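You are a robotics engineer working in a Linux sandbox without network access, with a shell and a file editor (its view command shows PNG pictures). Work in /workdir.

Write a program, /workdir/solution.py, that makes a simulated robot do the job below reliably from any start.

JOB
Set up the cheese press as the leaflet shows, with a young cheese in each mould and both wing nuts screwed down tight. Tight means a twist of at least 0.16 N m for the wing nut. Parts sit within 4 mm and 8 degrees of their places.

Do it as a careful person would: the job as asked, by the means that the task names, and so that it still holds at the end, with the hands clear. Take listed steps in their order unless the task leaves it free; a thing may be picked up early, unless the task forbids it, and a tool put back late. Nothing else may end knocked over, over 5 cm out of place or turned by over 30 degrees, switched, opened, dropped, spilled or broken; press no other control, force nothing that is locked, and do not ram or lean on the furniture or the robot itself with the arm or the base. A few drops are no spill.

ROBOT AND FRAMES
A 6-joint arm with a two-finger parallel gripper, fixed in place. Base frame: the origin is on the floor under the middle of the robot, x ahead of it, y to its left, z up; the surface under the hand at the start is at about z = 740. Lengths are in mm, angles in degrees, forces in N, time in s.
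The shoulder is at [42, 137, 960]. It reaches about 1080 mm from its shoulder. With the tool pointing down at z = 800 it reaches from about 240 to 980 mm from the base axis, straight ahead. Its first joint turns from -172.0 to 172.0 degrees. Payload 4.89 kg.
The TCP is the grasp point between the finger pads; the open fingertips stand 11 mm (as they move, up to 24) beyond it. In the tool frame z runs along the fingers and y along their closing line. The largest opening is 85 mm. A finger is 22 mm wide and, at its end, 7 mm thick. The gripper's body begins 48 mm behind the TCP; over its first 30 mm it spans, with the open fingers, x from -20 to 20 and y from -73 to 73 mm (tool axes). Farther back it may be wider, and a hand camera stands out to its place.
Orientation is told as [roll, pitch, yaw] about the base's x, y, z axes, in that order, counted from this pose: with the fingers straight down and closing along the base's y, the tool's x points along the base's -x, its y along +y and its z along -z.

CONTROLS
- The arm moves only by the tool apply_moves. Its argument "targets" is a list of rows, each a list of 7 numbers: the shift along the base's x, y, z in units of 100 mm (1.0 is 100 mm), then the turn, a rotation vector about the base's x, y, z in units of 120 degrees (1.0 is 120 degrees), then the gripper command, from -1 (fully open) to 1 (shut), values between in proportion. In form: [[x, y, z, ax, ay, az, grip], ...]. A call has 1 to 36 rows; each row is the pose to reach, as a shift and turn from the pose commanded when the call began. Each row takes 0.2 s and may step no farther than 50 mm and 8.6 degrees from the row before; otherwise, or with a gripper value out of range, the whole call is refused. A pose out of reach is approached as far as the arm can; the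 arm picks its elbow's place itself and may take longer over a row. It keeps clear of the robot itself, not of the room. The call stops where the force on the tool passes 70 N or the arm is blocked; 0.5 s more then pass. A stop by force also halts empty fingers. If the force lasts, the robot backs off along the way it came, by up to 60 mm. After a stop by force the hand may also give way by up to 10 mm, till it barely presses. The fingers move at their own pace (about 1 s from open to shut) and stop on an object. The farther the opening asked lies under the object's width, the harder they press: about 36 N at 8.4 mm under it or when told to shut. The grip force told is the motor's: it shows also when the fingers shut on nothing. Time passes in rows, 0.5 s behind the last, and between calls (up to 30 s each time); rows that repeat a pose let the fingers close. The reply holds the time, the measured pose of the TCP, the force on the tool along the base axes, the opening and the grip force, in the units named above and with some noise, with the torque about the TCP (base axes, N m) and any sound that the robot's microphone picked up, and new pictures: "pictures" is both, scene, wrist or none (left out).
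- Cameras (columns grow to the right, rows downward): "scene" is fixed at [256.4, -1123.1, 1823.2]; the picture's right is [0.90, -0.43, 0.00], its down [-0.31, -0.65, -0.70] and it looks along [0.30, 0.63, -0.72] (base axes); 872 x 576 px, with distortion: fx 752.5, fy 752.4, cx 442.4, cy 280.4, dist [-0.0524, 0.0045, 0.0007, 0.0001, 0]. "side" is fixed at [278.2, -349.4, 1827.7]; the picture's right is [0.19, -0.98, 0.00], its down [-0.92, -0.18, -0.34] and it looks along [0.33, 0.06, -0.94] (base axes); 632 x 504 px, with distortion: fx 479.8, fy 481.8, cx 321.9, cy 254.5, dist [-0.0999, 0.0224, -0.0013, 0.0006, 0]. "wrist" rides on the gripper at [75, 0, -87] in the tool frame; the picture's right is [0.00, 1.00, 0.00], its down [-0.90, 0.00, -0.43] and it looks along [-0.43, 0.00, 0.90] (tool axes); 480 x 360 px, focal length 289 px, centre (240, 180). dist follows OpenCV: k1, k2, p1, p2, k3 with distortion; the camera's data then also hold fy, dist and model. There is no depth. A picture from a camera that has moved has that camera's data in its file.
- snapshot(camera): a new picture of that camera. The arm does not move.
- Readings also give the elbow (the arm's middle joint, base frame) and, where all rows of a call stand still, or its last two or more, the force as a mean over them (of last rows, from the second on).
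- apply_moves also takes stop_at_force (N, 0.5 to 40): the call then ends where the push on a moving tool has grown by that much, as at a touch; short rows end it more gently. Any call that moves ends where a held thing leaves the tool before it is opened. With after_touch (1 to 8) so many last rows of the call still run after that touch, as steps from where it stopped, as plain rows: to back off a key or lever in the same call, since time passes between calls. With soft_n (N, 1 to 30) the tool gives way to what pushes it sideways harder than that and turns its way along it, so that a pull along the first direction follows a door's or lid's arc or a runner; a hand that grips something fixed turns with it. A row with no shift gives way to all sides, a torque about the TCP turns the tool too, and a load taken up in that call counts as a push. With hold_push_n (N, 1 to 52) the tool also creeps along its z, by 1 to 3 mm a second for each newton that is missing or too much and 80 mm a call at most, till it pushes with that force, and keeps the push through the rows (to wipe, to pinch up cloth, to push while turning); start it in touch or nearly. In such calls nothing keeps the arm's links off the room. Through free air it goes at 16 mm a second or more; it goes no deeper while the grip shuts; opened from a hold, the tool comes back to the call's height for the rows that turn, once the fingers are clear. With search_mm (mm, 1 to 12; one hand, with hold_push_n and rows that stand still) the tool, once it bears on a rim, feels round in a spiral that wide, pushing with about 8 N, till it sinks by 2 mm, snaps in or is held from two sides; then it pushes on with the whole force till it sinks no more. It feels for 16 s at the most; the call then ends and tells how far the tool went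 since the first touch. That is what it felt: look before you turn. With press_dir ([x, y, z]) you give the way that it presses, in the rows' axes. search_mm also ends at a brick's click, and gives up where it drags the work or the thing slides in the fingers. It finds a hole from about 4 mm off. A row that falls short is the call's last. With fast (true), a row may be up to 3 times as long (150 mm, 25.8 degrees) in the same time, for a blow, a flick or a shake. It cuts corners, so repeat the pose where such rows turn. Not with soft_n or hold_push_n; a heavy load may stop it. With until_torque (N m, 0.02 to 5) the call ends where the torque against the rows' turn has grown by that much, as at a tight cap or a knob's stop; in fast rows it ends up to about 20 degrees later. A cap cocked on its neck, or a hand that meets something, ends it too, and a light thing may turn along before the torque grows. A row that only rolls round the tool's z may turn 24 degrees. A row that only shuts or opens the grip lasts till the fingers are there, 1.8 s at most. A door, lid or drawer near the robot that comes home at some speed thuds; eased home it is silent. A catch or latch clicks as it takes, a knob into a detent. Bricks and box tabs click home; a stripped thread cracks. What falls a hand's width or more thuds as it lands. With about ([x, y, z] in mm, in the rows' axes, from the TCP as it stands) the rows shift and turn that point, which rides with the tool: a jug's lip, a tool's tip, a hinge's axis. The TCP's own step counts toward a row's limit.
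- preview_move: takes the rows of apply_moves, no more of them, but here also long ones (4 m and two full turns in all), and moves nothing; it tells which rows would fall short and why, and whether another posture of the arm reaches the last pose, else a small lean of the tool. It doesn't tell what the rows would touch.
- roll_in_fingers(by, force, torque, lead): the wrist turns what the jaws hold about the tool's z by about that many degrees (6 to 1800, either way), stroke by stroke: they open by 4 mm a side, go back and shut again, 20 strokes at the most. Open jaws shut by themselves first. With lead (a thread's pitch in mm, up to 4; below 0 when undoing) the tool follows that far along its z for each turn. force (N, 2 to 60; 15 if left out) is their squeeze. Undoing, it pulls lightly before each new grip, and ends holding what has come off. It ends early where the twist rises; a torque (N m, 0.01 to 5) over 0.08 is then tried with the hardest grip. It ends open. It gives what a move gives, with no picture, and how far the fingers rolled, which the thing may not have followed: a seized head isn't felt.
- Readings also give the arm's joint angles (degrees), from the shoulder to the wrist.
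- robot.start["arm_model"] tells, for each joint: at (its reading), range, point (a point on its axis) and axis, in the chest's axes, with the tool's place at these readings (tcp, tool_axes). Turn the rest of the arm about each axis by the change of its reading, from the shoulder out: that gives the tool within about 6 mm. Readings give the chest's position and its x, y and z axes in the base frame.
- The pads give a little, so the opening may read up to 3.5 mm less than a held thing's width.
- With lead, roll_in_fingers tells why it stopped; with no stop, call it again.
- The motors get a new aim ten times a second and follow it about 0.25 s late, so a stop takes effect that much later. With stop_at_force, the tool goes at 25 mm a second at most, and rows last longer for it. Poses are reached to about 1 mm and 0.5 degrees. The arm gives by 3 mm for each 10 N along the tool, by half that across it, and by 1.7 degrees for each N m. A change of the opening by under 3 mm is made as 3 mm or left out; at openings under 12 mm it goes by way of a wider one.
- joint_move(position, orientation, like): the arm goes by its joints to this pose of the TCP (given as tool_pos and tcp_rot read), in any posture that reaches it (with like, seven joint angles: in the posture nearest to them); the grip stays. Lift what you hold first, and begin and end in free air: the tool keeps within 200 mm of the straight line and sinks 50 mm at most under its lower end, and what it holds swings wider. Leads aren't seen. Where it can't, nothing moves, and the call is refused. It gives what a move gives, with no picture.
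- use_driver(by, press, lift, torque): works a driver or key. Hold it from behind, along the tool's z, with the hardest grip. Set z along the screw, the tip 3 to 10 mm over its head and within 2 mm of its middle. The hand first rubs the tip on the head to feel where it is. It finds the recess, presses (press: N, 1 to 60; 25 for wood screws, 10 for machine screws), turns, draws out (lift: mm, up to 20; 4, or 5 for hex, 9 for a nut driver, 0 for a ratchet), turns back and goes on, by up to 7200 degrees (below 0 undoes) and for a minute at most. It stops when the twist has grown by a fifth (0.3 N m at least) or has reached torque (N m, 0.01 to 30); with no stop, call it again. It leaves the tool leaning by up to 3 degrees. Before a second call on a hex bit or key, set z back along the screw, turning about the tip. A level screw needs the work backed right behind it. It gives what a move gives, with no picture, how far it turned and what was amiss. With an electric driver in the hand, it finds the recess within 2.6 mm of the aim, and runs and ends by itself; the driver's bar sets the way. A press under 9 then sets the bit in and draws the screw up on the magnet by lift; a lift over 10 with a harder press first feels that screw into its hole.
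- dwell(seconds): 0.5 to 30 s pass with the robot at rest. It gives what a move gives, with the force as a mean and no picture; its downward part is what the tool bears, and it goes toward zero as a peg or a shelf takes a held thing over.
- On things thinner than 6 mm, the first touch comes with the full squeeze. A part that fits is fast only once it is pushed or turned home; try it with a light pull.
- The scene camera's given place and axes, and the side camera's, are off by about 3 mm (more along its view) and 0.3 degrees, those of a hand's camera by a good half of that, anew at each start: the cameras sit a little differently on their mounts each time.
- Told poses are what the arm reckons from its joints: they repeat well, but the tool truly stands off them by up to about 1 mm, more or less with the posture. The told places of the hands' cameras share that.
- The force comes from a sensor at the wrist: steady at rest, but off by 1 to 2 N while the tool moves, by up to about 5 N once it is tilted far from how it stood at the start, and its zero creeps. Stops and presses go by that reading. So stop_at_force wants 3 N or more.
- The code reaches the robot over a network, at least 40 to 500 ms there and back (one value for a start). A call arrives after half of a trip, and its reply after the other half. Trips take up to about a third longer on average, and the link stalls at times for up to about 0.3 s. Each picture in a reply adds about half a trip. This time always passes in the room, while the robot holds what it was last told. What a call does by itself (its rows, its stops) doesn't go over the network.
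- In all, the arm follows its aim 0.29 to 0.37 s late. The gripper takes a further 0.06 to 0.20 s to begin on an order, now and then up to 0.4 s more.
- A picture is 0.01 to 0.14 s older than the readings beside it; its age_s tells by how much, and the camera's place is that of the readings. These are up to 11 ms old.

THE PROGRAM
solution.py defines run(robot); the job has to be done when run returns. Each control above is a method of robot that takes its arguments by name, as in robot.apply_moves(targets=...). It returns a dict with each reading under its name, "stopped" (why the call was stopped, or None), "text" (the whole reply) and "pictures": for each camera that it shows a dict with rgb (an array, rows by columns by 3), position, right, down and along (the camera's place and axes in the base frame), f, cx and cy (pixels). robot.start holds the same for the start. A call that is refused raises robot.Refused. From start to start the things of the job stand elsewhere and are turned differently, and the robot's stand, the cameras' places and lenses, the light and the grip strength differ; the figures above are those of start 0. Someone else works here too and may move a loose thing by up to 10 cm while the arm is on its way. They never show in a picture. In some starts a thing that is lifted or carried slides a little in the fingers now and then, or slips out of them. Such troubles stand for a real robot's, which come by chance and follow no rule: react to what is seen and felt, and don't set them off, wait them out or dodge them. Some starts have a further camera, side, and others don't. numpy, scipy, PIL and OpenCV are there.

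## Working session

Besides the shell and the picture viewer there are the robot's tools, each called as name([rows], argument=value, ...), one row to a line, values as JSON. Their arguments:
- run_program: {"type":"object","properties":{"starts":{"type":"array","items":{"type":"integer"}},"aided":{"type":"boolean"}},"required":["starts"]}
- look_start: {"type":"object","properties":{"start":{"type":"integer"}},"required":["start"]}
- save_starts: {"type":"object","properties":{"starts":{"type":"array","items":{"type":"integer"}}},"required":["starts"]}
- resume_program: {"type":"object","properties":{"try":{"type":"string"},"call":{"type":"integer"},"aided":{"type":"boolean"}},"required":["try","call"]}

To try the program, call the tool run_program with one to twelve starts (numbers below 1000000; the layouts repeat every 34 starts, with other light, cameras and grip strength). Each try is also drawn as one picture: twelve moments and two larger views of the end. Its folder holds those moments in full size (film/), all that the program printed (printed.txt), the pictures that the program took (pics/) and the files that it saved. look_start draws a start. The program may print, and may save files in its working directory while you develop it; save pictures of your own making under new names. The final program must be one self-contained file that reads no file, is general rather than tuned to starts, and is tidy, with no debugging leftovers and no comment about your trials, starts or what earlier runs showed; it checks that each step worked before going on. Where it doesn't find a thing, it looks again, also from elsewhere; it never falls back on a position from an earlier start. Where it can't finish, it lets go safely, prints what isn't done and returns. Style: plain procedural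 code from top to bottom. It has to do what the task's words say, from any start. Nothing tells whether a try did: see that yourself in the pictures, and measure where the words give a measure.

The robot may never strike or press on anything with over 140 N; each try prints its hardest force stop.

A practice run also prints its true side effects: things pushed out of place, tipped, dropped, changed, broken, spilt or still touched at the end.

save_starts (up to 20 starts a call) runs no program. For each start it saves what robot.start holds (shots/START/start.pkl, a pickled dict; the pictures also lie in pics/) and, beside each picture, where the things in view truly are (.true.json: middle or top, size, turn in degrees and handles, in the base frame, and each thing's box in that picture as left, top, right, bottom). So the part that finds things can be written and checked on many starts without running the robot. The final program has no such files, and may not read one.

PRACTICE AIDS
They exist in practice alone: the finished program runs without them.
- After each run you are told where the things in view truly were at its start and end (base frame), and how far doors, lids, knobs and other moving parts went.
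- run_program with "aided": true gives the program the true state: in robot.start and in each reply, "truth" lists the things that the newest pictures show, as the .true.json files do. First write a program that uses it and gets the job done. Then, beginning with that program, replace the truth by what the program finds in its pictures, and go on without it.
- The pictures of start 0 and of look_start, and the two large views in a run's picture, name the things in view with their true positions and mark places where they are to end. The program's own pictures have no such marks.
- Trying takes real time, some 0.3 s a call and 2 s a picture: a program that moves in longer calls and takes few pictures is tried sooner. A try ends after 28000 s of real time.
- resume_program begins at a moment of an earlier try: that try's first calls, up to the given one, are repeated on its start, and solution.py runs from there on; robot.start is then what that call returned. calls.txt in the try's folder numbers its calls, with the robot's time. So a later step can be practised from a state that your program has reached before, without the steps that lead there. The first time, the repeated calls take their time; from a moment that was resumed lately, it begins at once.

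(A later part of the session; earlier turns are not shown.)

```bash
cd /workdir; cat src/c_vision.py src/d_arm.py
```

```text
# ---------------------------------------------------------------- seeing

def make_view(picture, tool, width):
    """A picture from the hand camera with the tool's pose, and masks of what the fingers
    (past_fingers) and the held thing (clear) leave in sight."""
    rgb = np.asarray(picture["rgb"], np.float32)
    view = Record(rgb=rgb, tool=tool, f=picture["f"], tone=None,
                  centre=np.array([picture["cx"], picture["cy"]]) - 0.5)
    view.past_fingers = 1 - paint(view, [tool.p + c @ tool.R.T for c in finger_corners(width)])
    load = paint(view, solid_corners([world.held] if world.held else []))
    view.clear = view.past_fingers * (1 - cv2.dilate(load, np.ones((5, 5))))
    return view


def camera(view):
    return compose(view.tool, world.mount)


def project(view, points, eye=None):
    eye = eye or camera(view)
    local = (points - eye.p) @ eye.R
    return view.centre + view.f * local[..., :2] / np.maximum(local[..., 2:], 1.0)


def sample(image, uv, how=cv2.INTER_LINEAR):
    uv = np.clip(uv, -1e4, 1e4).astype(np.float32)
    return cv2.remap(image, uv[..., 0], uv[..., 1], how)


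def fill(size, point_sets):
    """A mask of the convex hulls of some sets of pixel places."""
    mask = np.zeros(size, np.uint8)
    for points in point_sets:
        outline = cv2.convexHull(np.round(np.clip(points, -2e4, 2e4) * 8).astype(np.int32))
        cv2.fillConvexPoly(mask, outline, 1, shift=3)
    return mask.astype(np.float32)


def paint(view, corner_sets):
    return fill(view.rgb.shape[:2], [project(view, corners) for corners in corner_sets])


def solid_corners(parts):
    return [part.p + solid.corners @ part.R.T for part in parts for solid in part.shape.solids]


def within(tones, limits):
    """1 where a tone lies within the limits, 0 where it does not, with soft borders."""
    low, high = np.transpose(limits)
    depth = np.minimum(tones - low, high - tones) / [0.15, 0.025, 0.015]
    return np.clip(depth.min(2) + 0.5, 0, 1).astype(np.float32)


def tone(view):
    """Brightness, yellowness and redness of each pixel, as logarithms relative to the table
    round about it. Sheen and shade count as table where no sharp edge sets them off."""
    if view.tone is None:
        red, green, blue = np.log(cv2.GaussianBlur(view.rgb, (0, 0), 0.8) + 12).transpose(2, 0, 1)
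        raw = np.dstack([green, green - blue, red - green + 0.55 * (blue - green)])
        pixels = raw[view.clear > 0][::11]
        view.wood = np.median(pixels, axis=0) if world.wood is None else world.wood
        for spread in (0.08, 0.05, 0.03, 0.03):
            near = length((pixels - view.wood) / [10, 1, 1]) < spread
            if near.sum() > 300:
                view.wood = np.median(pixels[near], axis=0)
        raw -= view.wood
        soft = cv2.GaussianBlur(raw * np.float32([1, 2, 2]), (0, 0), 1)
        slope = length(np.dstack(np.gradient(soft, axis=(0, 1))))
        steep = slope > np.clip(3.5 * np.median(slope[view.clear > 0]), 0.03, 0.06)
        patches, count = ndimage.label(~ndimage.binary_dilation(steep) & (view.clear > 0))
        woody = ndimage.mean(within(raw, WOOD), patches, np.arange(count + 1)) > 0.6
        weight = (woody[patches] & (patches > 0))[2::4, 2::4, None].astype(np.float32)
        total = cv2.GaussianBlur(np.dstack([raw[2::4, 2::4] * weight, weight]), (0, 0), 5)
        view.tone = raw - cv2.resize(total[..., :3] / (total[..., 3:] + 0.02), raw.shape[1::-1])
        view.tone[..., 1] += np.interp(view.tone[..., 0], [-0.7, -0.1, 0.15, 0.5], [-0.035, -0.012, 0.01, 0.08])
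    return view.tone


def table_colour(views):
    for view in views:
        tone(view)
        view.tone = None
    return np.median([view.wood for view in views], axis=0)


def level_grid(centre, cells, cell):
    """Points of a square, level grid; rows run along x and columns along y."""
    steps = np.arange(-cells, cells + 1) * cell
    return centre + steps[:, None, None] * X + steps[None, :, None] * Y


def hidden(points, eye, parts):
    """Which points lie behind some solid as seen from the eye."""
    blocked = np.zeros(len(points), bool)
    for part in parts:
        local, origin = (points - part.p) @ part.R, (eye - part.p) @ part.R
        rays = origin - local
        for solid in part.shape.solids:
            near = length(np.cross(solid.middle - local, unit(rays))) < solid.radius
            if near.any():
                height = local[near] @ solid.faces[:, :3].T + solid.faces[:, 3] + 0.3
                rate = rays[near] @ solid.faces[:, :3].T
                crossing = -height / np.where(abs(rate) < 1e-9, 1e-9, rate)
                enter = np.where(rate < 0, crossing, 0).max(1, initial=0)
                leave = np.where(rate >= 0, crossing, 1).min(1, initial=1)
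                blocked[near] |= enter < leave
    return blocked


def visible_edges(part, view):
    """Edge points that should show: in the part's frame, as pixels, and their normals there."""
    eye = camera(view)
    points, along, face_a, face_b = part.shape.edges.transpose(1, 0, 2)
    rays = (eye.p - part.p) @ part.R - points
    front_a, front_b = (rays * face_a).sum(1) > 0, (rays * face_b).sum(1) > 0
    sharp = (face_a * face_b).sum(1) < 0.7
    shown = (front_a != front_b) | (sharp & front_a)
    points, along = points[shown], along[shown]
    placed = part.p + points @ part.R.T
    uv = project(view, placed, eye)
    normals = unit(project(view, placed + 0.1 * along @ part.R.T, eye) - uv)[:, ::-1] * [1, -1]
    mask = view.past_fingers if part is world.held else view.clear
    keep = sample(mask, uv[:, None] + normals[:, None] * [[-2], [2]]).min(1) > 0.99
    keep[keep] = ~hidden(placed[keep], eye.p, others(part) + [part])
    return points[keep], uv[keep], normals[keep]


def nearest_edges(view, uv, normals, reach):
    """For each point, the offset along its normal to a strong edge near it, and if there is one."""
    steps = np.arange(-reach - 1, reach + 1.01, 0.5)
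    line = uv[:, None] + steps[:, None] * normals[:, None]
    sideways = normals[:, None, ::-1] * [1, -1]
    profile = sum(sample(view.rgb, line + k * sideways, cv2.INTER_CUBIC) for k in (-1, 0, 1)) / 3
    slope = length(profile[:, 2:] - profile[:, :-2])
    before, peak, after = slope[:, :-2], slope[:, 1:-1], slope[:, 2:]
    score = peak * (peak >= before) * (peak >= after) * np.exp(-0.7 * (steps[2:-2] / reach) ** 2)
    best = np.arange(len(uv)), score.argmax(1)
    bend = np.minimum(before[best] - 2 * peak[best] + after[best], -1e-6)
    offset = steps[2:-2][best[1]] + np.clip(0.25 * (before[best] - after[best]) / bend, -0.25, 0.25)
    return offset, score[best] > 12


def edge_matches(part, views, reach):
    matches = []
    for view in views:
        points, uv, normals = visible_edges(part, view)
        if len(points):
            offset, found = nearest_edges(view, uv, normals, reach)
            matches.append(Record(view=view, points=points, normals=normals, offset=offset,
                                  found=found, target=uv + normals * offset[:, None]))
    return matches


def support(part, views, unseen=0.0, doubt=10):
    """The share of the part's edges that the pictures bear out. So many points of doubt are
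    added, which count as unseen; they decide if the pictures hardly show the part."""
    hits = [m.found & (abs(m.offset) < np.clip(170 / length(middle(part) - camera(m.view).p), 1.1, 1.7))
            for m in edge_matches(part, views, 2)]
    return (sum(h.sum() for h in hits) / part.shape.crisp + doubt * unseen) / (sum(map(len, hits)) + doubt)


NARROW, WIDE = (3, 2, 1.5), (12, 8, 5, 3, 2, 1.5)


def fit(part, views, leeway, axes=np.eye(3), reaches=(5, 3, 2, 1.5), mount_leeway=(0,) * 6):
    """Moves the part onto its edges in the pictures and returns their support. leeway is the
    doubt about its shift along and turn about the axes; mount_leeway that about the camera."""
    leeway = np.array([*leeway, *mount_leeway], float)
    free = leeway > 0
    first, pivot, mount = pose(part.p, part.R), middle(part), world.mount

    def apply(values):
        change = np.zeros(12)
        change[free] = values * leeway[free]
        spin = turn(axes @ change[3:6], 1)
        part.p, part.R = pivot + axes @ change[:3] + spin @ (first.p - pivot), spin @ first.R
        world.mount = compose(mount, pose(change[6:9], turn(change[9:], 1)))

    def misfit(values, matches, scale):
        apply(values)
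        gaps = [((project(m.view, part.p + m.points @ part.R.T) - m.target) * m.normals).sum(1)[m.found]
                for m in matches]
        return np.concatenate([np.sign(g) * scale * np.sqrt(np.log1p((g / scale) ** 2)) for g in gaps] + [1.5 * values])

    values = np.zeros(free.sum())
    for reach in reaches:
        matches = edge_matches(part, views, reach)
        values = least_squares(misfit, values, args=(matches, reach / 3), xtol=1e-4, ftol=1e-4, max_nfev=12).x
        apply(values)
    return support(part, views)


def fit_on_table(part, views, doubt=4.0, reaches=(5, 3, 2, 1.5)):
    """Fits a part that rests as it did: it may slide and turn, and a nut may roll on its hub."""
    spin = 8 if lying(part) or not part.shape.round else 0
    roll = 4 if part.shape is NUT and abs(part.R[2, 2]) < 0.1 else 0
    return fit(part, views, (doubt, doubt, 0, roll, 0, spin), turn(Z, bearing(part)), reaches)


def fit_best(part, views, guesses, schedules):
    """Fits the part from each of some poses, keeps the best and returns its support."""
    fits = []
    for guess, reaches in product(guesses, schedules):
        set_pose(part, guess)
        fits.append((fit_on_table(part, views, reaches=reaches), pose(part.p, part.R)))
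    seen, best = max(fits, key=lambda f: f[0])
    set_pose(part, best)
    return seen


def find_ends(part, views):
    """A long part's sides fit wherever it lies along them, so it is slid till its ends fit too."""
    start = pose(part.p, part.R)

    def seen(shift):
        set_pose(part, shifted(start, shift * start.R[:, 0]))
        return support(part, views) - 0.03 * (shift != 0)

    shift = max(range(-100, 101, 2), key=seen)
    return fit_best(part, views, [shifted(start, shift * start.R[:, 0])], [NARROW])


def fit_roughly_known(part, views, doubt):
    """The leaflet is tried from several poses, as its printed frame is easily taken for its edge."""
    if part.shape is not LEAFLET:
        return fit_on_table(part, views, doubt, (int(doubt), 4, 3, 2, 1.5))
    guesses = [compose(part, pose(k * X, turn(Z, yaw))) for k in (-9, -3, 3) for yaw in (-3, 0, 3)]
    return fit_best(part, views, guesses, [(4, 2, 1.5)])


def outline_match(shape, spot, rest, layers):
    """The rest pose near a spot whose outline best parts the shape's colour from the table."""
    cell = max(1.5, length(shape.size) / 70)
    inner, slack = int(0.62 * length(shape.size) / cell) + 6, int(6 + 0.2 * length(shape.size) / cell)
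    grid = level_grid(spot, inner + slack, cell)
    warped = [(camera(view).p, cv2.split(sample(maps, project(view, grid)))) for view, maps in layers]
    warped.sort(key=lambda w: -w[1][2][2 * slack:-2 * slack, 2 * slack:-2 * slack].mean() / length(w[0] - spot))

    def rate(yaw):
        part = make_part(shape, spot, turn(Z, yaw) @ rest)
        sums = np.zeros((4, 2 * slack + 1, 2 * slack + 1))
        for eye, (own, wood, shown) in warped[:4]:
            flat = [eye + (c - eye) * (spot[2] - eye[2]) / (c[:, 2:] - eye[2]) for c in solid_corners([part])]
            inside = fill((2 * inner + 1,) * 2, [(f - spot)[:, 1::-1] / cell + inner for f in flat])
            around = cv2.dilate(inside, np.ones((9, 9))) - inside
            for total, image, mask in zip(sums, (own - wood, shown) * 2, (inside, inside, around, around)):
                total += cv2.matchTemplate(image, mask, cv2.TM_CCORR) / max(mask.sum(), 1)
        score = (sums[0] / (sums[1] + 0.15) - sums[2] / (sums[3] + 0.15)) / 2
        part.p[:2] += (np.array(np.unravel_index(score.argmax(), score.shape)) - slack) * cell
        return Record(score=score.max(), part=part, yaw=yaw)

    yaws = np.arange(0, 360, 15) if abs(rest[2, 2]) < 0.9 else shape.yaws
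    best = max(map(rate, yaws), key=lambda r: r.score)
    for step in (7, 3.5, 1.5) if len(yaws) > 1 else ():
        best = max([best, rate(best.yaw - step), rate(best.yaw + step)], key=lambda r: r.score)
    best.settled = abs(middle(best.part) - spot)[:2].max() < 0.5 * slack * cell
    return best


def detect(shape, views, centre, radius, rests, count=1):
    """Up to count things of this shape on the table, among what known things do not explain."""
    layers = []
    for view in views:
        unexplained = view.clear * (1 - cv2.dilate(paint(view, solid_corners(others())), np.ones((3, 3))))
        wood = within(tone(view), WOOD)
        maps = np.dstack([within(tone(view), shape.colour) * (1 - wood), wood, np.ones_like(wood)])
        layers.append((view, maps * unexplained[..., None]))
    level = world.table + min(shape.size[2] / 2, 25)
    grid = level_grid(np.array([*centre[:2], level]), int(radius / 4), 4)
    total = sum(sample(maps, project(view, grid)) for view, maps in layers)
    own, wood = (total[..., k] / (total[..., 2] + 0.3) for k in (0, 1))
    blur = np.sqrt(shape.size[0] * shape.size[1]) / 14
    heat = (ndimage.gaussian_filter(own, blur) - ndimage.gaussian_filter(own, 3 * blur)) \
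        * np.minimum(1, 2 * ndimage.gaussian_filter(wood, 3 * blur))
    peaks = np.argwhere((heat == ndimage.maximum_filter(heat, int(4 * blur) + 3)) & (heat > 0.03))
    rated = []
    for peak, rest in product(sorted(map(tuple, peaks), key=lambda peak: -heat[peak])[:count + 4], rests):
        match = outline_match(shape, grid[peak], rest, layers)
        for _ in range(2):
            if match.score > 0.2 and not match.settled:
                match = outline_match(shape, np.array([*middle(match.part)[:2], level]), rest, layers)
        if match.score > (0.3 if shape is LEAFLET else 0.43):
            match.edges = fit_roughly_known(match.part, views, 4 + blur / 2)
            rated.append(match)
    found = []
    for match in sorted(rated, key=lambda r: -r.score * r.edges ** 2):
        sure = match.edges > 0.55 and (upright(match.part) or match.score * match.edges > 0.41)
        if sure and all(length(middle(match.part) - middle(f)) > shape.size[1] for f in found):
            found.append(match.part)
    return found[:count]


def find_mouth(mould, views):
    """A mould's outline is the same either way round, so its ends are told by their look:
    the closed one is evenly lit, the mouth is not."""
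    def facing(view):
        return unit(camera(view).p - middle(mould)) @ mould.R[:, 2]

    for view in sorted(views, key=lambda view: -abs(facing(view))):
        disc = np.vstack([circle(radius, 70 * (facing(view) > 0)) for radius in (5, 10, 14, 18, 21, 24)])
        points = mould.p + disc @ mould.R.T
        uv = project(view, points[None])
        if (abs(facing(view)) > 0.5 and sample(view.clear, uv).min() > 0.99
                and not hidden(points, camera(view).p, others(mould)).any()):
            closed = np.log(sample(view.rgb, uv).mean(2) + 12).std() < 0.12
            if closed == (facing(view) > 0):
                set_pose(mould, compose(mould, pose(70 * Z, ON_HEAD)))
            return


# ---------------------------------------------------------------- the arm and its room
# A stance is the TCP's place followed by three wrist angles in radians: the dip of the
# wrist's middle link and the last two joints. Straight lines between stances are paths.

UPPER_ARM, FOREARM, WRIST_ASIDE, WRIST_LINK, WRIST_TO_TCP = 425.0, 392.0, 134.0, 100.0, 242.0


def stance(tool):
    along = tool.R[:, 2]
    wrist = tool.p - WRIST_TO_TCP * along - world.shoulder
    swing = np.arctan2(wrist[1], wrist[0]) - np.arcsin(min(1, WRIST_ASIDE / length(wrist[:2])))
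    out = np.array([np.cos(swing), np.sin(swing), 0])
    aside = np.cross(Z, out)
    link = unit(np.cross(along, aside))
    return np.array([*tool.p, np.arctan2(-link[2], link @ out), np.arccos(along @ aside),
                     np.arctan2(-tool.R[:, 0] @ np.cross(along, link), -tool.R[:, 0] @ link)])


def arm_at(stances):
    """For each stance: the tool's axes, the elbow's bend, if it is reached, and the arm as balls."""
    p = stances[:, :3] - world.shoulder
    dip, sway, roll = stances[:, 3:].T[..., None]
    offset = (WRIST_ASIDE + WRIST_TO_TCP * np.cos(sway[:, 0])) / length(p[:, :2])
    swing = np.arctan2(p[:, 1], p[:, 0]) - np.arcsin(np.clip(offset, -1, 1))
    out = np.c_[np.cos(swing), np.sin(swing), 0 * swing]
    aside = np.cross(Z, out)
    link = np.cos(dip) * out - np.sin(dip) * Z
    along = np.cos(sway) * aside - np.sin(sway) * (np.cos(dip) * Z + np.sin(dip) * out)
    across = -np.cos(roll) * link - np.sin(roll) * np.cross(along, link)
    wrist = p - WRIST_TO_TCP * along
    end = wrist - WRIST_LINK * link - WRIST_ASIDE * aside
    cosine = (length(end) ** 2 - UPPER_ARM ** 2 - FOREARM ** 2) / (2 * UPPER_ARM * FOREARM)
    bend = np.arccos(np.clip(cosine, -1, 1))
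    lean = np.arctan2((end * out).sum(1), end[:, 2]) \
        - np.arctan2(FOREARM * np.sin(bend), UPPER_ARM + FOREARM * np.cos(bend))
    elbow = UPPER_ARM * (np.sin(lean)[:, None] * out + np.cos(lean)[:, None] * Z)
    balls = ([(elbow + k * aside, 65) for k in (25, 85, 145)]
             + [(elbow + k * (end - elbow), 57) for k in np.linspace(0.14, 1.04, 16)]
             + [(end + k * aside, 45) for k in np.linspace(34, WRIST_ASIDE + 12, 6)]
             + [(wrist - k * link, 45) for k in np.linspace(-12, 130, 7)]
             + [(wrist + k * along, 45) for k in (-28, -5, 18, 41, 64)]
             + [(wrist + k * along, 41) for k in (80, 98, 115)])
    bend = np.degrees(bend)
    reached = (bend > 6) & (bend < 150) & (abs(roll[:, 0]) < np.radians(173)) & (abs(sway[:, 0] - np.pi / 2) < 1.1)
    return Record(R=np.stack([across, np.cross(along, across), along], axis=2), bend=bend, reached=reached,
                  balls=np.stack([b[0] for b in balls], axis=1) + world.shoulder, radii=[b[1] for b in balls])


def hand_balls(width):
    """The gripper and its camera as rows of x, y, z and radius in the tool frame."""
    y, z = width / 2, fingertip(width)
    finger = ([(x, y + 4, z - k, 4.5) for x in (-7, 0, 7) for k in (4, 12, 22, 32)]
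              + [(x, y + 6.5, z - k, 5.5) for x in (-4, 4) for k in (13, 22, 31, 40)]
              + [(x, y + k, z - 53, 10) for x in (-5, 5) for k in (10, 24)]
              + [(0, y / 2 + 36, -58, 17), (0, 50, -80, 20), (0, 22, -66, 21)])
    body = ([(0, 0, -98, 42), (0, 0, -115, 41), (80, 0, -98, 23), (50, 0, -115, 18)]
            + [(-34, y, z, 22) for y in (-8, 8) for z in (-88, -108)])
    return np.vstack([body, finger, np.multiply(finger, [1, -1, 1, 1])])


def load_balls(part, grasp):
    """A part as a heap of small balls, in the frame in which it has this pose."""
    steps = [np.linspace(-size / 2 + 3, size / 2 - 3, int(size / 12) + 2) for size in part.shape.size]
    points = part.shape.middle + np.array(list(product(*steps)))
    points = points[distance_to([part], part.p + points @ part.R.T, 9) < 1.5]
    return np.c_[grasp.p + points @ grasp.R.T, np.full(len(points), 5)]


def distance_to(parts, points, limits):
    """How far each point is from the nearest of the parts, up to its limit."""
    distances = np.broadcast_to(limits, points.shape[:-1]).astype(float).ravel()
    for part in parts:
        local = (points.reshape(-1, 3) - part.p) @ part.R
        close = np.flatnonzero((abs(local - part.shape.middle) - part.shape.size / 2).max(1) < distances)
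        for solid in part.shape.solids:
            near = close[(abs(local[close] - solid.middle) - solid.size / 2).max(1) < distances[close]]
            outside = (local[near] @ solid.hull[:, :3].T + solid.hull[:, 3]).max(1)
            distances[near] = np.minimum(distances[near], outside)
    return distances.reshape(points.shape[:-1])


def clearance(stances, balls, parts):
    """For each stance, the gap (up to 30) between robot and room; -99 if it is out of reach."""
    arm = arm_at(stances)
    hand = stances[:, None, :3] + balls[:, :3] @ arm.R.transpose(0, 2, 1)
    centres = np.concatenate([arm.balls, hand], axis=1)
    radii = np.r_[arm.radii, balls[:, 3]]
    above_table = centres[..., 2] - world.table + np.where(radii < 8, 15, 0)
    room = np.minimum(above_table, world.wall - centres[..., 0])
    gaps = np.minimum(room, distance_to(parts, centres, radii + 30)) - radii
    return np.where(arm.reached, gaps.min(1), -99)


def raised(start, height, spare_bend):
    """The stance lifted to a height, and drawn in or pushed out as far as the elbow asks."""
    if start[2] >= height:
        return start
    inward = unit((world.shoulder - start[:3]) * [1, 1, 0])
    shifts = sorted(range(-160, 400, 4), key=abs)
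    tries = np.array([[*(start[:2] + k * inward[:2]), height, *start[3:]] for k in shifts])
    bends = arm_at(tries).bend
    return tries[np.argmax((bends > min(22, arm_at(start[None]).bend[0]) + spare_bend) & (bends < 144))]


def leg(a, b):
    """Stances from a to b, one for each row, gathering and losing speed gently."""
    fine = a + np.linspace(0, 1, 9)[:, None] * (b - a)
    R = arm_at(fine).R
    rows = 8 * max(length(b[:3] - a[:3]) / 8 / 46, length(rotvec(R[1:] @ R[:-1].transpose(0, 2, 1))).max() / 8)
    count = int(np.ceil(rows)) + 2 if rows > 1 else 2
    speeds = np.minimum(1, np.minimum(np.arange(1, count + 1), np.arange(count, 0, -1)) / 3)
    return a + (np.cumsum(speeds) / speeds.sum())[:, None] * (b - a)


def ways(a, b, height, spare_bend):
    """Ways up to a height, across and down: the straight one, then, for a load, some that come in from a side."""
    up, down = raised(a, height, spare_bend), raised(b, height, spare_bend)
    yield [a, up, down, b]
    if world.held and length((up - down)[:2]) > 130:
        for corner in sorted(down + np.c_[circle(110, 0)[::4], np.zeros((12, 3))], key=lambda c: length((c - up)[:3]))[:7]:
            yield [a, up, corner, down, b]


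def plan_path(start, goal, balls, parts):
    """The corners of a low way that keeps well clear, or None."""
    a, b = stance(start), stance(goal)
    lowest = 0 if length(goal.p - start.p) < 90 else 150
    best, least = None, np.inf
    for spare_bend, height in product((0, 35), world.table + np.array([lowest, 180, 210, 240, 270, 300, 340, 390, 440])):
        for corners in ways(a, b, height, spare_bend):
            if least < 2 or (best and spare_bend):
                return best
            path = np.vstack([np.linspace(c, d, 2 + int(length((d - c) * [1, 1, 1, 240, 240, 140]) / 10))
                              for c, d in zip(corners, corners[1:])])
            gaps = clearance(path, balls, parts)
            gone = np.r_[0, np.cumsum(length(np.diff(path[:, :3], axis=0)))]
            wanted = np.minimum(np.minimum(gaps[0] + 0.15 * gone, gaps[-1] + 0.15 * (gone[-1] - gone)), 20)
            lack = (wanted - gaps).max()
            if gaps[-1] > 0 and gaps.min() > min(gaps[0], gaps[-1], 10) - 2.5 and lack < least - 2:
                best, least = corners, lack
    return best
```

```bash
cd /workdir; cat src/e_grips.py src/f_moves.py src/g_stock.py
```

```text
# ---------------------------------------------------------------- choosing grips and places
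# For each shape: how deep between the fingers it is held, how much wider they open, how far
# they are told to shut, and its holds as (point, closing direction, width, cost).

GRIPS = {
    "tray": (6.5, 17, 0, [((0, side * 44.3, 13), Y, 3, 0) for side in SIDES]),
    "mould": (13, 14, 55, [((0, 0, 58 + up), None, 60.4, up) for up in (0, 4)]),
    "cheese": (8.5, 14, 49.6, [((0, 0, 26.5 + up), None, 51, up) for up in (0, 6)]),
    "follower": (10, 16, 0, [((0, 0, 46 + up), None, 28, up) for up in (0, 4)]),
    "bar": (6, 9, 0, [((x, 0, 9), Y, 36, abs(x) / 3) for x in range(-120, 121, 40)]),
    "spring": (9, 14, 14, [((0, 0, 23 + up), None, 20, up) for up in (0, 4)]),
    "wing nut": (9.5, 12, 0, [((0, 0, 17.7), turn(Y, skew) @ X, 44, 1.5 * abs(skew)) for skew in (0, -15, 15)]
                 + [((0, 0, 9), Z, 19, 25)]),
}
HEAD_HOLDS = {"mould": [((0, 0, 12), None, 60.4, 0)], "follower": [((0, 0, 6), None, 52, 0)]}
RIM_GRIP = (5, 14, 0, [(29.2 * out + 66 * Z, out, 3.5, 0) for out in circle(1, 0)])
TILTS, LEANS = [*range(-70, -40, 2), *range(-40, 37, 4)], (0, -5, 5, -10, 10)
HOVER = 65.0


def fingertip_height(tool, width):
    """How far the lowest corner of the fingertips is above the table."""
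    return tool.p[2] - world.table - abs(tool.R[2]) @ [11, width / 2 + 7, fingertip(width)]


def grips(part, tilts, leans=(0,), yaw_step=10, kind=None):
    """The ways to take the part with the tool at these tilts and the fingers at these slopes."""
    depth, extra, shut, holds = kind or GRIPS[part.shape.name]
    for point, direction, width, cost in on_head(part) and HEAD_HOLDS.get(part.shape.name) or holds:
        if direction is not None:
            closing = part.R @ direction
            yaws = [heading(closing) + 90 * side for side in SIDES if abs(closing[2]) < 0.6]
        elif lying(part):
            yaws = [bearing(part) + yaw for yaw in (0, 180)]
        else:
            yaws = heading(part.p - world.shoulder) + np.arange(0, 360, yaw_step)
        spot = part.p + part.R @ point
        for yaw, tilt, lean in product(yaws, tilts, leans):
            R, sine = hand_turn(yaw, tilt, lean), np.sin(np.radians(tilt))
            beyond = fingertip(width) - (depth if abs(tilt) < 40 else min(depth, 7))
            p = spot - R @ [6 * sine * (spot[2] < world.table + 20), 0, beyond]
            p[2] += max(0, 0.5 - fingertip_height(pose(p, R), width))
            if not lean or fingertip(width) - (spot - p) @ R[:, 2] - abs(R[2, 1]) * width / 2 > 1.5:
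                yield Record(tool=pose(p, R), point=np.array(point), width=width, opening=width + extra, shut=shut,
                             cost=cost + 0.4 * abs(tilt) + 3 * abs(lean), tilt=tilt, release=part.R)


def pose_costs(tools, balls, parts):
    """What speaks against coming straight down to each pose; infinite where it cannot be done."""
    stances = np.array([stance(tool) for tool in tools])
    gaps, bends = np.full(len(tools), 30.0), np.full(len(tools), 180.0)
    for height in (0, HOVER, HOVER / 2):
        lifted = stances + [0, 0, height, 0, 0, 0]
        arm = arm_at(lifted)
        gaps[~arm.reached], bends = 0, np.minimum(bends, arm.bend)
        for batch in np.array_split(np.flatnonzero(gaps > 0.5), 1 + len(tools) // 300):
            gaps[batch] = np.minimum(gaps[batch], clearance(lifted[batch], balls, parts))
    costs = 150 / (abs(gaps) + 2) + 0.6 * np.maximum(0, 35 - bends) + 2 * abs(stances[:, 5] - stance(world.aim)[5])
    return np.where(gaps > 0.5, costs, np.inf)


def best_grip(part, options, limit=np.inf):
    """The easiest of the grips over which the camera has the part in sight. After a mishap
    chance has a say, so that the same grip is not tried over and over."""
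    options, obstacles = list(options), others(world.held or part)
    costs = np.array([grip.cost for grip in options], float)
    for opening in {grip.opening for grip in options}:
        group = [k for k, grip in enumerate(options) if grip.opening == opening]
        costs[group] += pose_costs([options[k].tool for k in group], hand_balls(opening), obstacles)
    corners = np.vstack(solid_corners([part]))
    corners = corners[(distance_to(obstacles, corners, 1) > 0) | (corners[:, 2] == corners[:, 2].max())]
    for k in np.argsort(costs + world.chance.uniform(0, 5 * min(world.mishaps, 5), len(costs))):
        eye = compose(options[k].tool, world.mount).p + HOVER * Z
        if costs[k] < limit and hidden(corners, eye, obstacles).mean() < 0.4:
            return options[k]
    return None


def plain_grip(part):
    """The grip from straight above with which an upright part goes onto the press."""
    return best_grip(part, (g for g in grips(part, [0]) if g.cost == 0 and upright(part)), 55)


def righting_grip(part):
    """A grip from which the wrist can stand the part up, or so nearly that it settles on its
    base. A part on its head is laid on its side first."""
    targets, lowest = [90] if on_head(part) else [0, 12, 24], 0
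    if part.shape is NUT:
        targets, lowest = ([123], -3) if on_head(part) else ([0, 12, 24, 32], 0)
    options = []
    for grip, target, side in product(grips(part, (-60, -45, -30, -15, 0, 15, 30, 35)), targets, SIDES):
        swing = turn(unit(grip.tool.R[:, 1] * [1, 1, 0]), side * (tilt_of(part.R) - target))
        place = make_part(part.shape, part.p, swing @ part.R)
        after = compose(place, compose(inverse(part), grip.tool))
        if (abs(tilt_of(place.R) - target) < 3 and fingertip_height(after, grip.width) > lowest
                and -62 < np.degrees(np.arctan2(-after.R[2, 0], -after.R[2, 2])) < 37):
            options.append(Record(**{**vars(grip), "release": place.R, "cost": grip.cost + 0.6 * target}))
    return best_grip(part, options, 35 + min((grip.cost for grip in options), default=0))


def levelling_touch(nut):
    """A pose in which the fingertips' edges bear on both wings of a lying nut."""
    spot = np.array([*(nut.p + 19 * nut.R[:, 2])[:2], world.table + 6])
    options = []
    for side, tilt in product(SIDES, (0, 15, 30)):
        R = hand_turn(bearing(nut) + 90 - 90 * side, side * tilt)
        options.append(Record(tool=pose(spot - R @ [11 * side, 0, fingertip(26)], R), width=26, opening=26, cost=tilt))
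    return best_grip(nut, options)


def settled(place):
    """How a part comes to rest that is let go in this pose: if it leans, it tips back about its foot."""
    R = stood_up(place.R) if tilt_of(place.R) < 40 else place.R
    foot = place.shape.corners[(place.shape.corners @ place.R[2]).argmin()]
    return make_part(place.shape, place.p + place.R @ foot + R @ (place.shape.middle - foot), R)


def next_grip(part):
    return plain_grip(part) if upright(part) else righting_grip(part)


def fetching_grip(part):
    """Any grip that reaches the part, be it far away or in a tight spot."""
    return best_grip(part, grips(part, TILTS, (0,) if part.shape.round else LEANS, 2), 90)


def awkward_grip(part):
    """The last resort: a grip on a mould's near wall, or one with the very fingertips."""
    on_wall = part.shape is MOULD and upright(part) and best_grip(part, grips(part, TILTS, (-25, 25), kind=RIM_GRIP))
    return on_wall or best_grip(part, grips(part, TILTS, LEANS, 3, (4.5, *GRIPS[part.shape.name][1:])))


def dragging_touch(part):
    """A pose in which the shut fingers bear on a low part's top, with the shift that gains most
    room. A lying part is drawn lengthwise if possible, since it rolls sideways."""
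    corners = np.vstack(solid_corners([part]))
    top = corners[corners[:, 2] > corners[:, 2].max() - 0.5].mean(0)
    points = load_balls(part, part)[:, :3]
    shifts = [way for way in circle(25, 0) if distance_to(others(part), points + way / 5, 9).min()
              > distance_to(others(part), points, 9).min() - 0.5]
    if not shifts or (part.shape.round and upright(part)):
        return None
    shift = max(shifts, key=lambda way: np.sqrt(np.maximum(distance_to(others(part), points + way, 90), 0)).mean()
                + 0.02 * way @ unit(world.shoulder - top) + 0.4 * abs(way @ part.R[:, 2]))
    tools = [pose(top - R @ [-11 * np.sign(R[2, 0].round(3)), 0, fingertip(0)], R)
             for R in (hand_turn(yaw, tilt) for yaw in range(0, 360, 10) for tilt in (-40, -25, -10, 0, 10, 25))]
    ends = pose_costs([shifted(tool, shift) for tool in tools], hand_balls(0), others(part))
    return best_grip(part, [Record(tool=tool, width=0, opening=0, shift=shift, cost=cost + 50 * abs(tool.R[2, 0]))
                            for tool, cost in zip(tools, ends)])


def free_place(part, R):
    """Where to set the held part down, turned like R but for its yaw, so that it is easy to
    take again: a pose on the stretch of table over which the parts were found."""
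    spots = level_grid(world.slate.p + 20 * Z, 20, 25).reshape(-1, 3)
    spots = spots[(spots[:, :2] @ world.area[:, :2].T + world.area[:, 2]).max(1) < -15]
    room = distance_to(others(part), spots, 110)
    far = np.maximum(0, abs(length((spots - world.shoulder)[:, :2]) - 570) - 130)
    ranking = 0.06 * length(spots - part.p) + 0.3 * far - room
    balls = np.vstack([hand_balls(world.grip.opening), load_balls(part, world.grasp) + [0, 0, 0, 2.5]])
    for limit, spot in product((22, 45), spots[np.argsort(ranking)[:60]]):
        places = [make_part(part.shape, spot, turn(Z, yaw) @ R) for yaw in range(0, 360, 15)]
        costs = pose_costs([compose(place, inverse(world.grasp)) for place in places], balls, others(part))
        for k in np.argsort(costs)[:4 if upright(places[0]) else None]:
            if costs[k] < limit and next_grip(settled(places[k])):
                return places[k]
    raise RuntimeError(f"no free place for the {part.shape.name}")


# ---------------------------------------------------------------- moving and looking
# world.aim is the pose last commanded, world.tool the pose last measured.

def note(reading):
    """Keeps what the robot tells. What it holds rides along."""
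    world.reading, world.width = reading, reading["opening"]
    R = Rotation.from_euler("xyz", reading["tcp_rot"], degrees=True).as_matrix()
    world.tool = pose(reading["tool_pos"], R @ TOOL_DOWN)
    if world.held:
        set_pose(world.held, compose(world.tool, world.grasp))


def send(steps, **options):
    """One call, its rows given as (shift, turn) from the aim. True if it ran to its end."""
    grip = 1 - 2 * min(world.opening, OPEN) / OPEN
    note(world.robot.apply_moves(
        targets=[[*map(float, (*shift / 100, *spin / 120, grip))] for shift, spin in steps], **options))
    shift, spin = steps[-1]
    world.aim = pose(world.aim.p + shift, turn(spin, 1) @ world.aim.R)
    if world.reading["stopped"] or "hold_push_n" in options:
        world.aim = world.tool
    return not world.reading["stopped"]


def follow(poses, **options):
    """Runs the tool through the poses, a row for each. True if nothing stopped it."""
    while poses:
        steps = [(a.p - world.aim.p, rotvec(a.R @ world.aim.R.T)) for a in poses[:36]]
        count = next((k for k, (_, spin) in enumerate(steps) if length(spin) > 168), len(steps))
        if not send(steps[:count], **options):
            return False
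        poses = poses[count:]
    return True


def set_grip(opening):
    world.opening = opening
    send([(0 * Z, 0 * Z)] * 2)


def holds():
    return world.reading["finger_force"] > 1.5 and -min(4, world.grip.width / 2) < world.width - world.grip.width < 4


def check_load():
    if world.held and not holds():
        lost, world.held = world.held, None
        lost.known, world.focus = False, middle(lost)
        raise RuntimeError(f"the {lost.shape.name} has left the fingers")


def go_by(corners):
    stances = np.vstack([np.vstack([leg(a, b), b]) for a, b in zip(corners, corners[1:]) if a is not b])
    arrived = follow([pose(s[:3], R) for s, R in zip(stances, arm_at(stances).R)])
    check_load()
    if not arrived:
        raise RuntimeError(f"the arm was held up ({world.reading['stopped']})")


def rise(height=HOVER):
    """Straight up, as far as the arm reaches."""
    tries = stance(world.aim) + np.linspace(height, 0, 12)[:, None] * [0, 0, 1, 0, 0, 0]
    go_by([tries[-1], tries[arm_at(tries).reached.argmax()]])


def find_way(goal):
    balls = hand_balls(world.width)
    if world.held:
        balls = np.vstack([balls, load_balls(world.held, world.grasp)])
    return plan_path(world.aim, goal, balls, others(world.held))


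def travel(goal, opening=None):
    """Goes to the goal by a free way. Empty fingers narrow before they go, and widen afterwards."""
    opening = world.opening if world.held or opening is None else opening
    if opening < world.opening:
        set_grip(opening)
    corners = find_way(goal)
    if corners is None:
        raise RuntimeError("no free way for the arm")
    go_by(corners)
    if opening > world.opening:
        set_grip(opening)
    drift = rotvec(world.tool.R @ world.aim.R.T)
    world.aim = pose(world.aim.p + 0.3 * (world.tool.p - world.aim.p), turn(drift, 0.3) @ world.aim.R)


def lower(point, marks, force=4):
    """Straight down to the point, slowly near the marked heights, till the first touch.
    Returns how far above the point it ended."""
    heights = [world.aim.p[2]] * 2
    while heights[-1] > point[2]:
        near = any(abs(heights[-1] - mark - 2) < 6 for mark in marks)
        heights.append(max(point[2], heights[-1] - (1.4 if near else 4.8)))
    follow([pose([*point[:2], z], world.aim.R) for z in heights], stop_at_force=force)
    check_load()
    return world.tool.p[2] - point[2]


def look():
    return make_view(world.robot.snapshot(camera="wrist")["pictures"]["wrist"], world.tool, world.width)


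def look_from(point, yaws, distance):
    """Pictures of the point from about these sides, as far as the arm can get there."""
    views = []
    for yaw in yaws:
        for swivel, tilt, farther in product((0, -25, 25), (0, 15, 30), (0, 50, 110)):
            R = hand_turn(yaw + swivel, tilt)
            sight = turn(Y, 5) @ world.mount.R[:, 2]
            tool = pose(point - R @ (world.mount.p + (distance + farther) * sight), R)
            if np.isfinite(pose_costs([tool], hand_balls(OPEN), others(world.held))[0]) and find_way(tool):
                travel(tool, OPEN)
                views.append(look())
                break
    return views


def look_around(point, spread, distance):
    """Pictures of the point from the robot's side and from left and right, the nearest first."""
    swivels = np.array([-spread, 0, spread]) * (1 if stance(world.aim)[5] > 0 else -1)
    return look_from(point, heading(point - world.shoulder) + swivels, distance)


# ---------------------------------------------------------------- finding the things

def overview(spots, swivel=0):
    """Pictures from high above these places on the table."""
    views = []
    for spot in spots:
        reach = np.array([*spot, world.table + 390]) - world.shoulder
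        reach[:2] *= min(1, 785 / length(reach[:2]))
        travel(pose(world.shoulder + reach, hand_turn(swivel)), OPEN)
        views.append(look())
    return views


def survey(swivel):
    """Pictures of the whole table, in two rows about the press."""
    centre = world.slate.p[1] if world.slate.known else world.aim.p[1] / 2
    spots = [(420, -290), (420, 0), (420, 290), (680, 270), (680, 0), (680, -270)]
    return overview([(x - abs(swivel), centre + y) for x, y in spots], swivel)


def missing():
    return [part for part in world.parts if not part.known]


def move_press(before):
    """What sits on the slate goes where the slate has gone."""
    if world.slate.R[:, 0] @ before.R[:, 0] < 0:
        world.slate.R = world.slate.R @ turn(Z, 180)
    for part in world.parts:
        if part.placed:
            set_pose(part, compose(world.slate, compose(inverse(before), part)))


def take_stock(views, centre, radius, toppled):
    """Forgets the things that the pictures contradict and looks for all that are missing."""
    before = pose(world.slate.p, world.slate.R)
    for part in others(world.held):
        if not part.placed and part.shape is not LEAFLET and support(part, views, unseen=1) < 0.5:
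            part.known = fit_on_table(part, views) > 0.55
    for shape in SHAPES:
        wanted = [part for part in missing() if part.shape is shape]
        rests = shape.rests if toppled else shape.rests[:1]
        for part, found in zip(wanted, detect(shape, views, centre, radius, rests, len(wanted)) if wanted else ()):
            set_pose(part, found)
            part.known = True
            if shape is MOULD and toppled:
                find_mouth(part, views)
    move_press(before)


def find_slate(views):
    """The slate's size in the pictures also tells how far back the camera sits."""
    for found in () if world.slate.known else detect(SLATE, views, views[0].tool.p + 300 * X, 900, [UPRIGHT]):
        set_pose(world.slate, found)
        world.slate.known = True
    if world.slate.known:
        fit(world.slate, views, (6, 6, 0, 0, 0, 3), reaches=WIDE, mount_leeway=(0.5, 0.5, 3, 0.2, 0.2, 0.2))


def search_table():
    """Surveys the table, again from other sides while something is missing."""
    world.survey = []
    for swivel in (0, 30, -30):
        world.survey = world.survey[-6:] + survey(swivel)
        if world.wood is None:
            world.wood = table_colour(world.survey)
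            find_slate(world.survey)
        for toppled in (False, True):
            if missing():
                take_stock(world.survey, np.array([700, world.aim.p[1] + 270]), 800, toppled)
        if not missing():
            break


def find_astray(part):
    """Looks for a part that has stayed on the press or leans on it, however it lies. Its edges
    are fitted in many turns about the spots where its colour gathers."""
    shape, views = part.shape, look_around(world.slate.p + 80 * Z, 90, 260)
    grid = world.slate.p + np.mgrid[-190:191:5, -110:111:5, 10:170:5].T @ world.slate.R.T
    votes = np.full(grid.shape[:3], 0.01)
    for view in views:
        own = within(tone(view), shape.colour) * (1 - within(tone(view), WOOD)) * view.clear
        votes += [sample(own, project(view, level)) for level in grid]
    heat = ndimage.gaussian_filter(votes ** 3 * (distance_to(others(), grid, 5) > 2), np.median(shape.size) / 20) ** 4
    rests = [*shape.rests, turn(X, 25), turn(X, 55)] if shape.round else shape.rests
    spots = world.chance.choice(grid.reshape(-1, 3), 160, p=heat.ravel() / heat.sum())
    fits = [(0, pose(part.p, part.R))]
    for k, spot in enumerate(spots):
        R = turn(Z, world.chance.uniform(0, 360)) @ rests[k % len(rests)]
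        set_pose(part, pose(spot - R @ shape.middle, R))
        fit(part, views, (6, 6, 6, 12, 12, 12), reaches=(12, 8, 5, 5, 3, 2))
        fits.append((support(part, views, doubt=60), pose(part.p, part.R)))
    seen, best = max(fits, key=lambda f: f[0])
    part.known = seen > 0.58
    set_pose(part, best if part.known else fits[0][1])
    if part.known and shape is MOULD:
        find_mouth(part, views)


def require(*parts):
    names = [part.shape.name for part in parts if not part.known]
    if names:
        raise RuntimeError("not found: " + ", ".join(names))


def find_everything():
    """Finds the slate, then the parts about it, and notes how far the table reaches at least.
    The leaflet is only in the way, so the job can do without it."""
    for y in world.aim.p[1] / 2 + np.array([0, 300, -300]):
        if not world.slate.known:
            find_slate(overview([(400, y)]))
    search_table()
    require(*(part for part in world.parts if part.shape is not LEAFLET))
    corners = np.vstack(solid_corners(others()))
    world.wall = max(corners[:, 0].max() + 25, max(part.p[0] for part in others()) + 110)
    world.area = ConvexHull([part.p[:2] for part in others() if part.shape is not LEAFLET]).equations


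def feel_height():
    """Touches the slate between its rods, which tells the height of the table."""
    point = world.slate.p + (26 + fingertip(0)) * Z
    tools = [pose(point + HOVER * Z, hand_turn(heading(world.slate.R[:, 0]) + side * 90)) for side in SIDES]
    travel(tools[pose_costs(tools, hand_balls(0), others()).argmin()], 0)
    if fit(world.slate, [look()], (4, 4, 2, 0, 0, 3), reaches=WIDE) < 0.5:
        raise RuntimeError("the slate is not where it was")
    change = lower(point - 12 * Z, [point[2]]) - 12
    touched = world.reading["stopped"]
    rise()
    if not touched:
        raise RuntimeError("the slate was not felt")
    world.table += change
    for part in world.parts:
        part.p[2] += change


def fit_slate_and_camera(views):
    """Fits both together, seeking the edges near and far in turn, and keeps what fits best."""
    slate, mount, fits = world.slate, world.mount, []
    start = pose([*slate.p[:2], world.table], stood_up(slate.R))
    for reaches in ((4, 3), (12, 8, 5), (20, 14, 9, 5)):
        set_pose(slate, start)
        world.mount = mount
        fit(slate, views, (5, 5, 0, 0, 0, 1), reaches=reaches, mount_leeway=(3, 3, 3, 0.4, 0.4, 0.4))
        seen = fit(slate, views, (2, 2, 0, 0.15, 0.15, 1), mount_leeway=(1.5, 1.5, 1.5, 0.3, 0.3, 0.3))
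        fits.append((seen, pose(slate.p, slate.R), world.mount))
    seen, best, world.mount = max([(0.6, start, mount)] + fits, key=lambda f: f[0])
    set_pose(slate, best)
    return seen > 0.6


def gauge_rods():
    """Measures the rods from several sides, and with them how the camera sits on the hand."""
    slate, before = world.slate, pose(world.slate.p, world.slate.R)
    world.focus = slate.p
    tips = [slate.p + slate.R @ [side * ROD_X, 0, ROD_TOP - 25] for side in SIDES]
    if not fit_slate_and_camera([view for tip in tips for view in look_around(tip, 100, 195)]):
        raise RuntimeError("the slate is not where it was")
    move_press(before)


def refine_places():
    """Once the table's height and the camera's seat are measured, the survey tells more."""
    for part in others(world.slate):
        before = pose(part.p, part.R)
        if fit_on_table(part, world.survey, reaches=(4, 2, 1.5)) < 0.55:
            set_pose(part, before)
```

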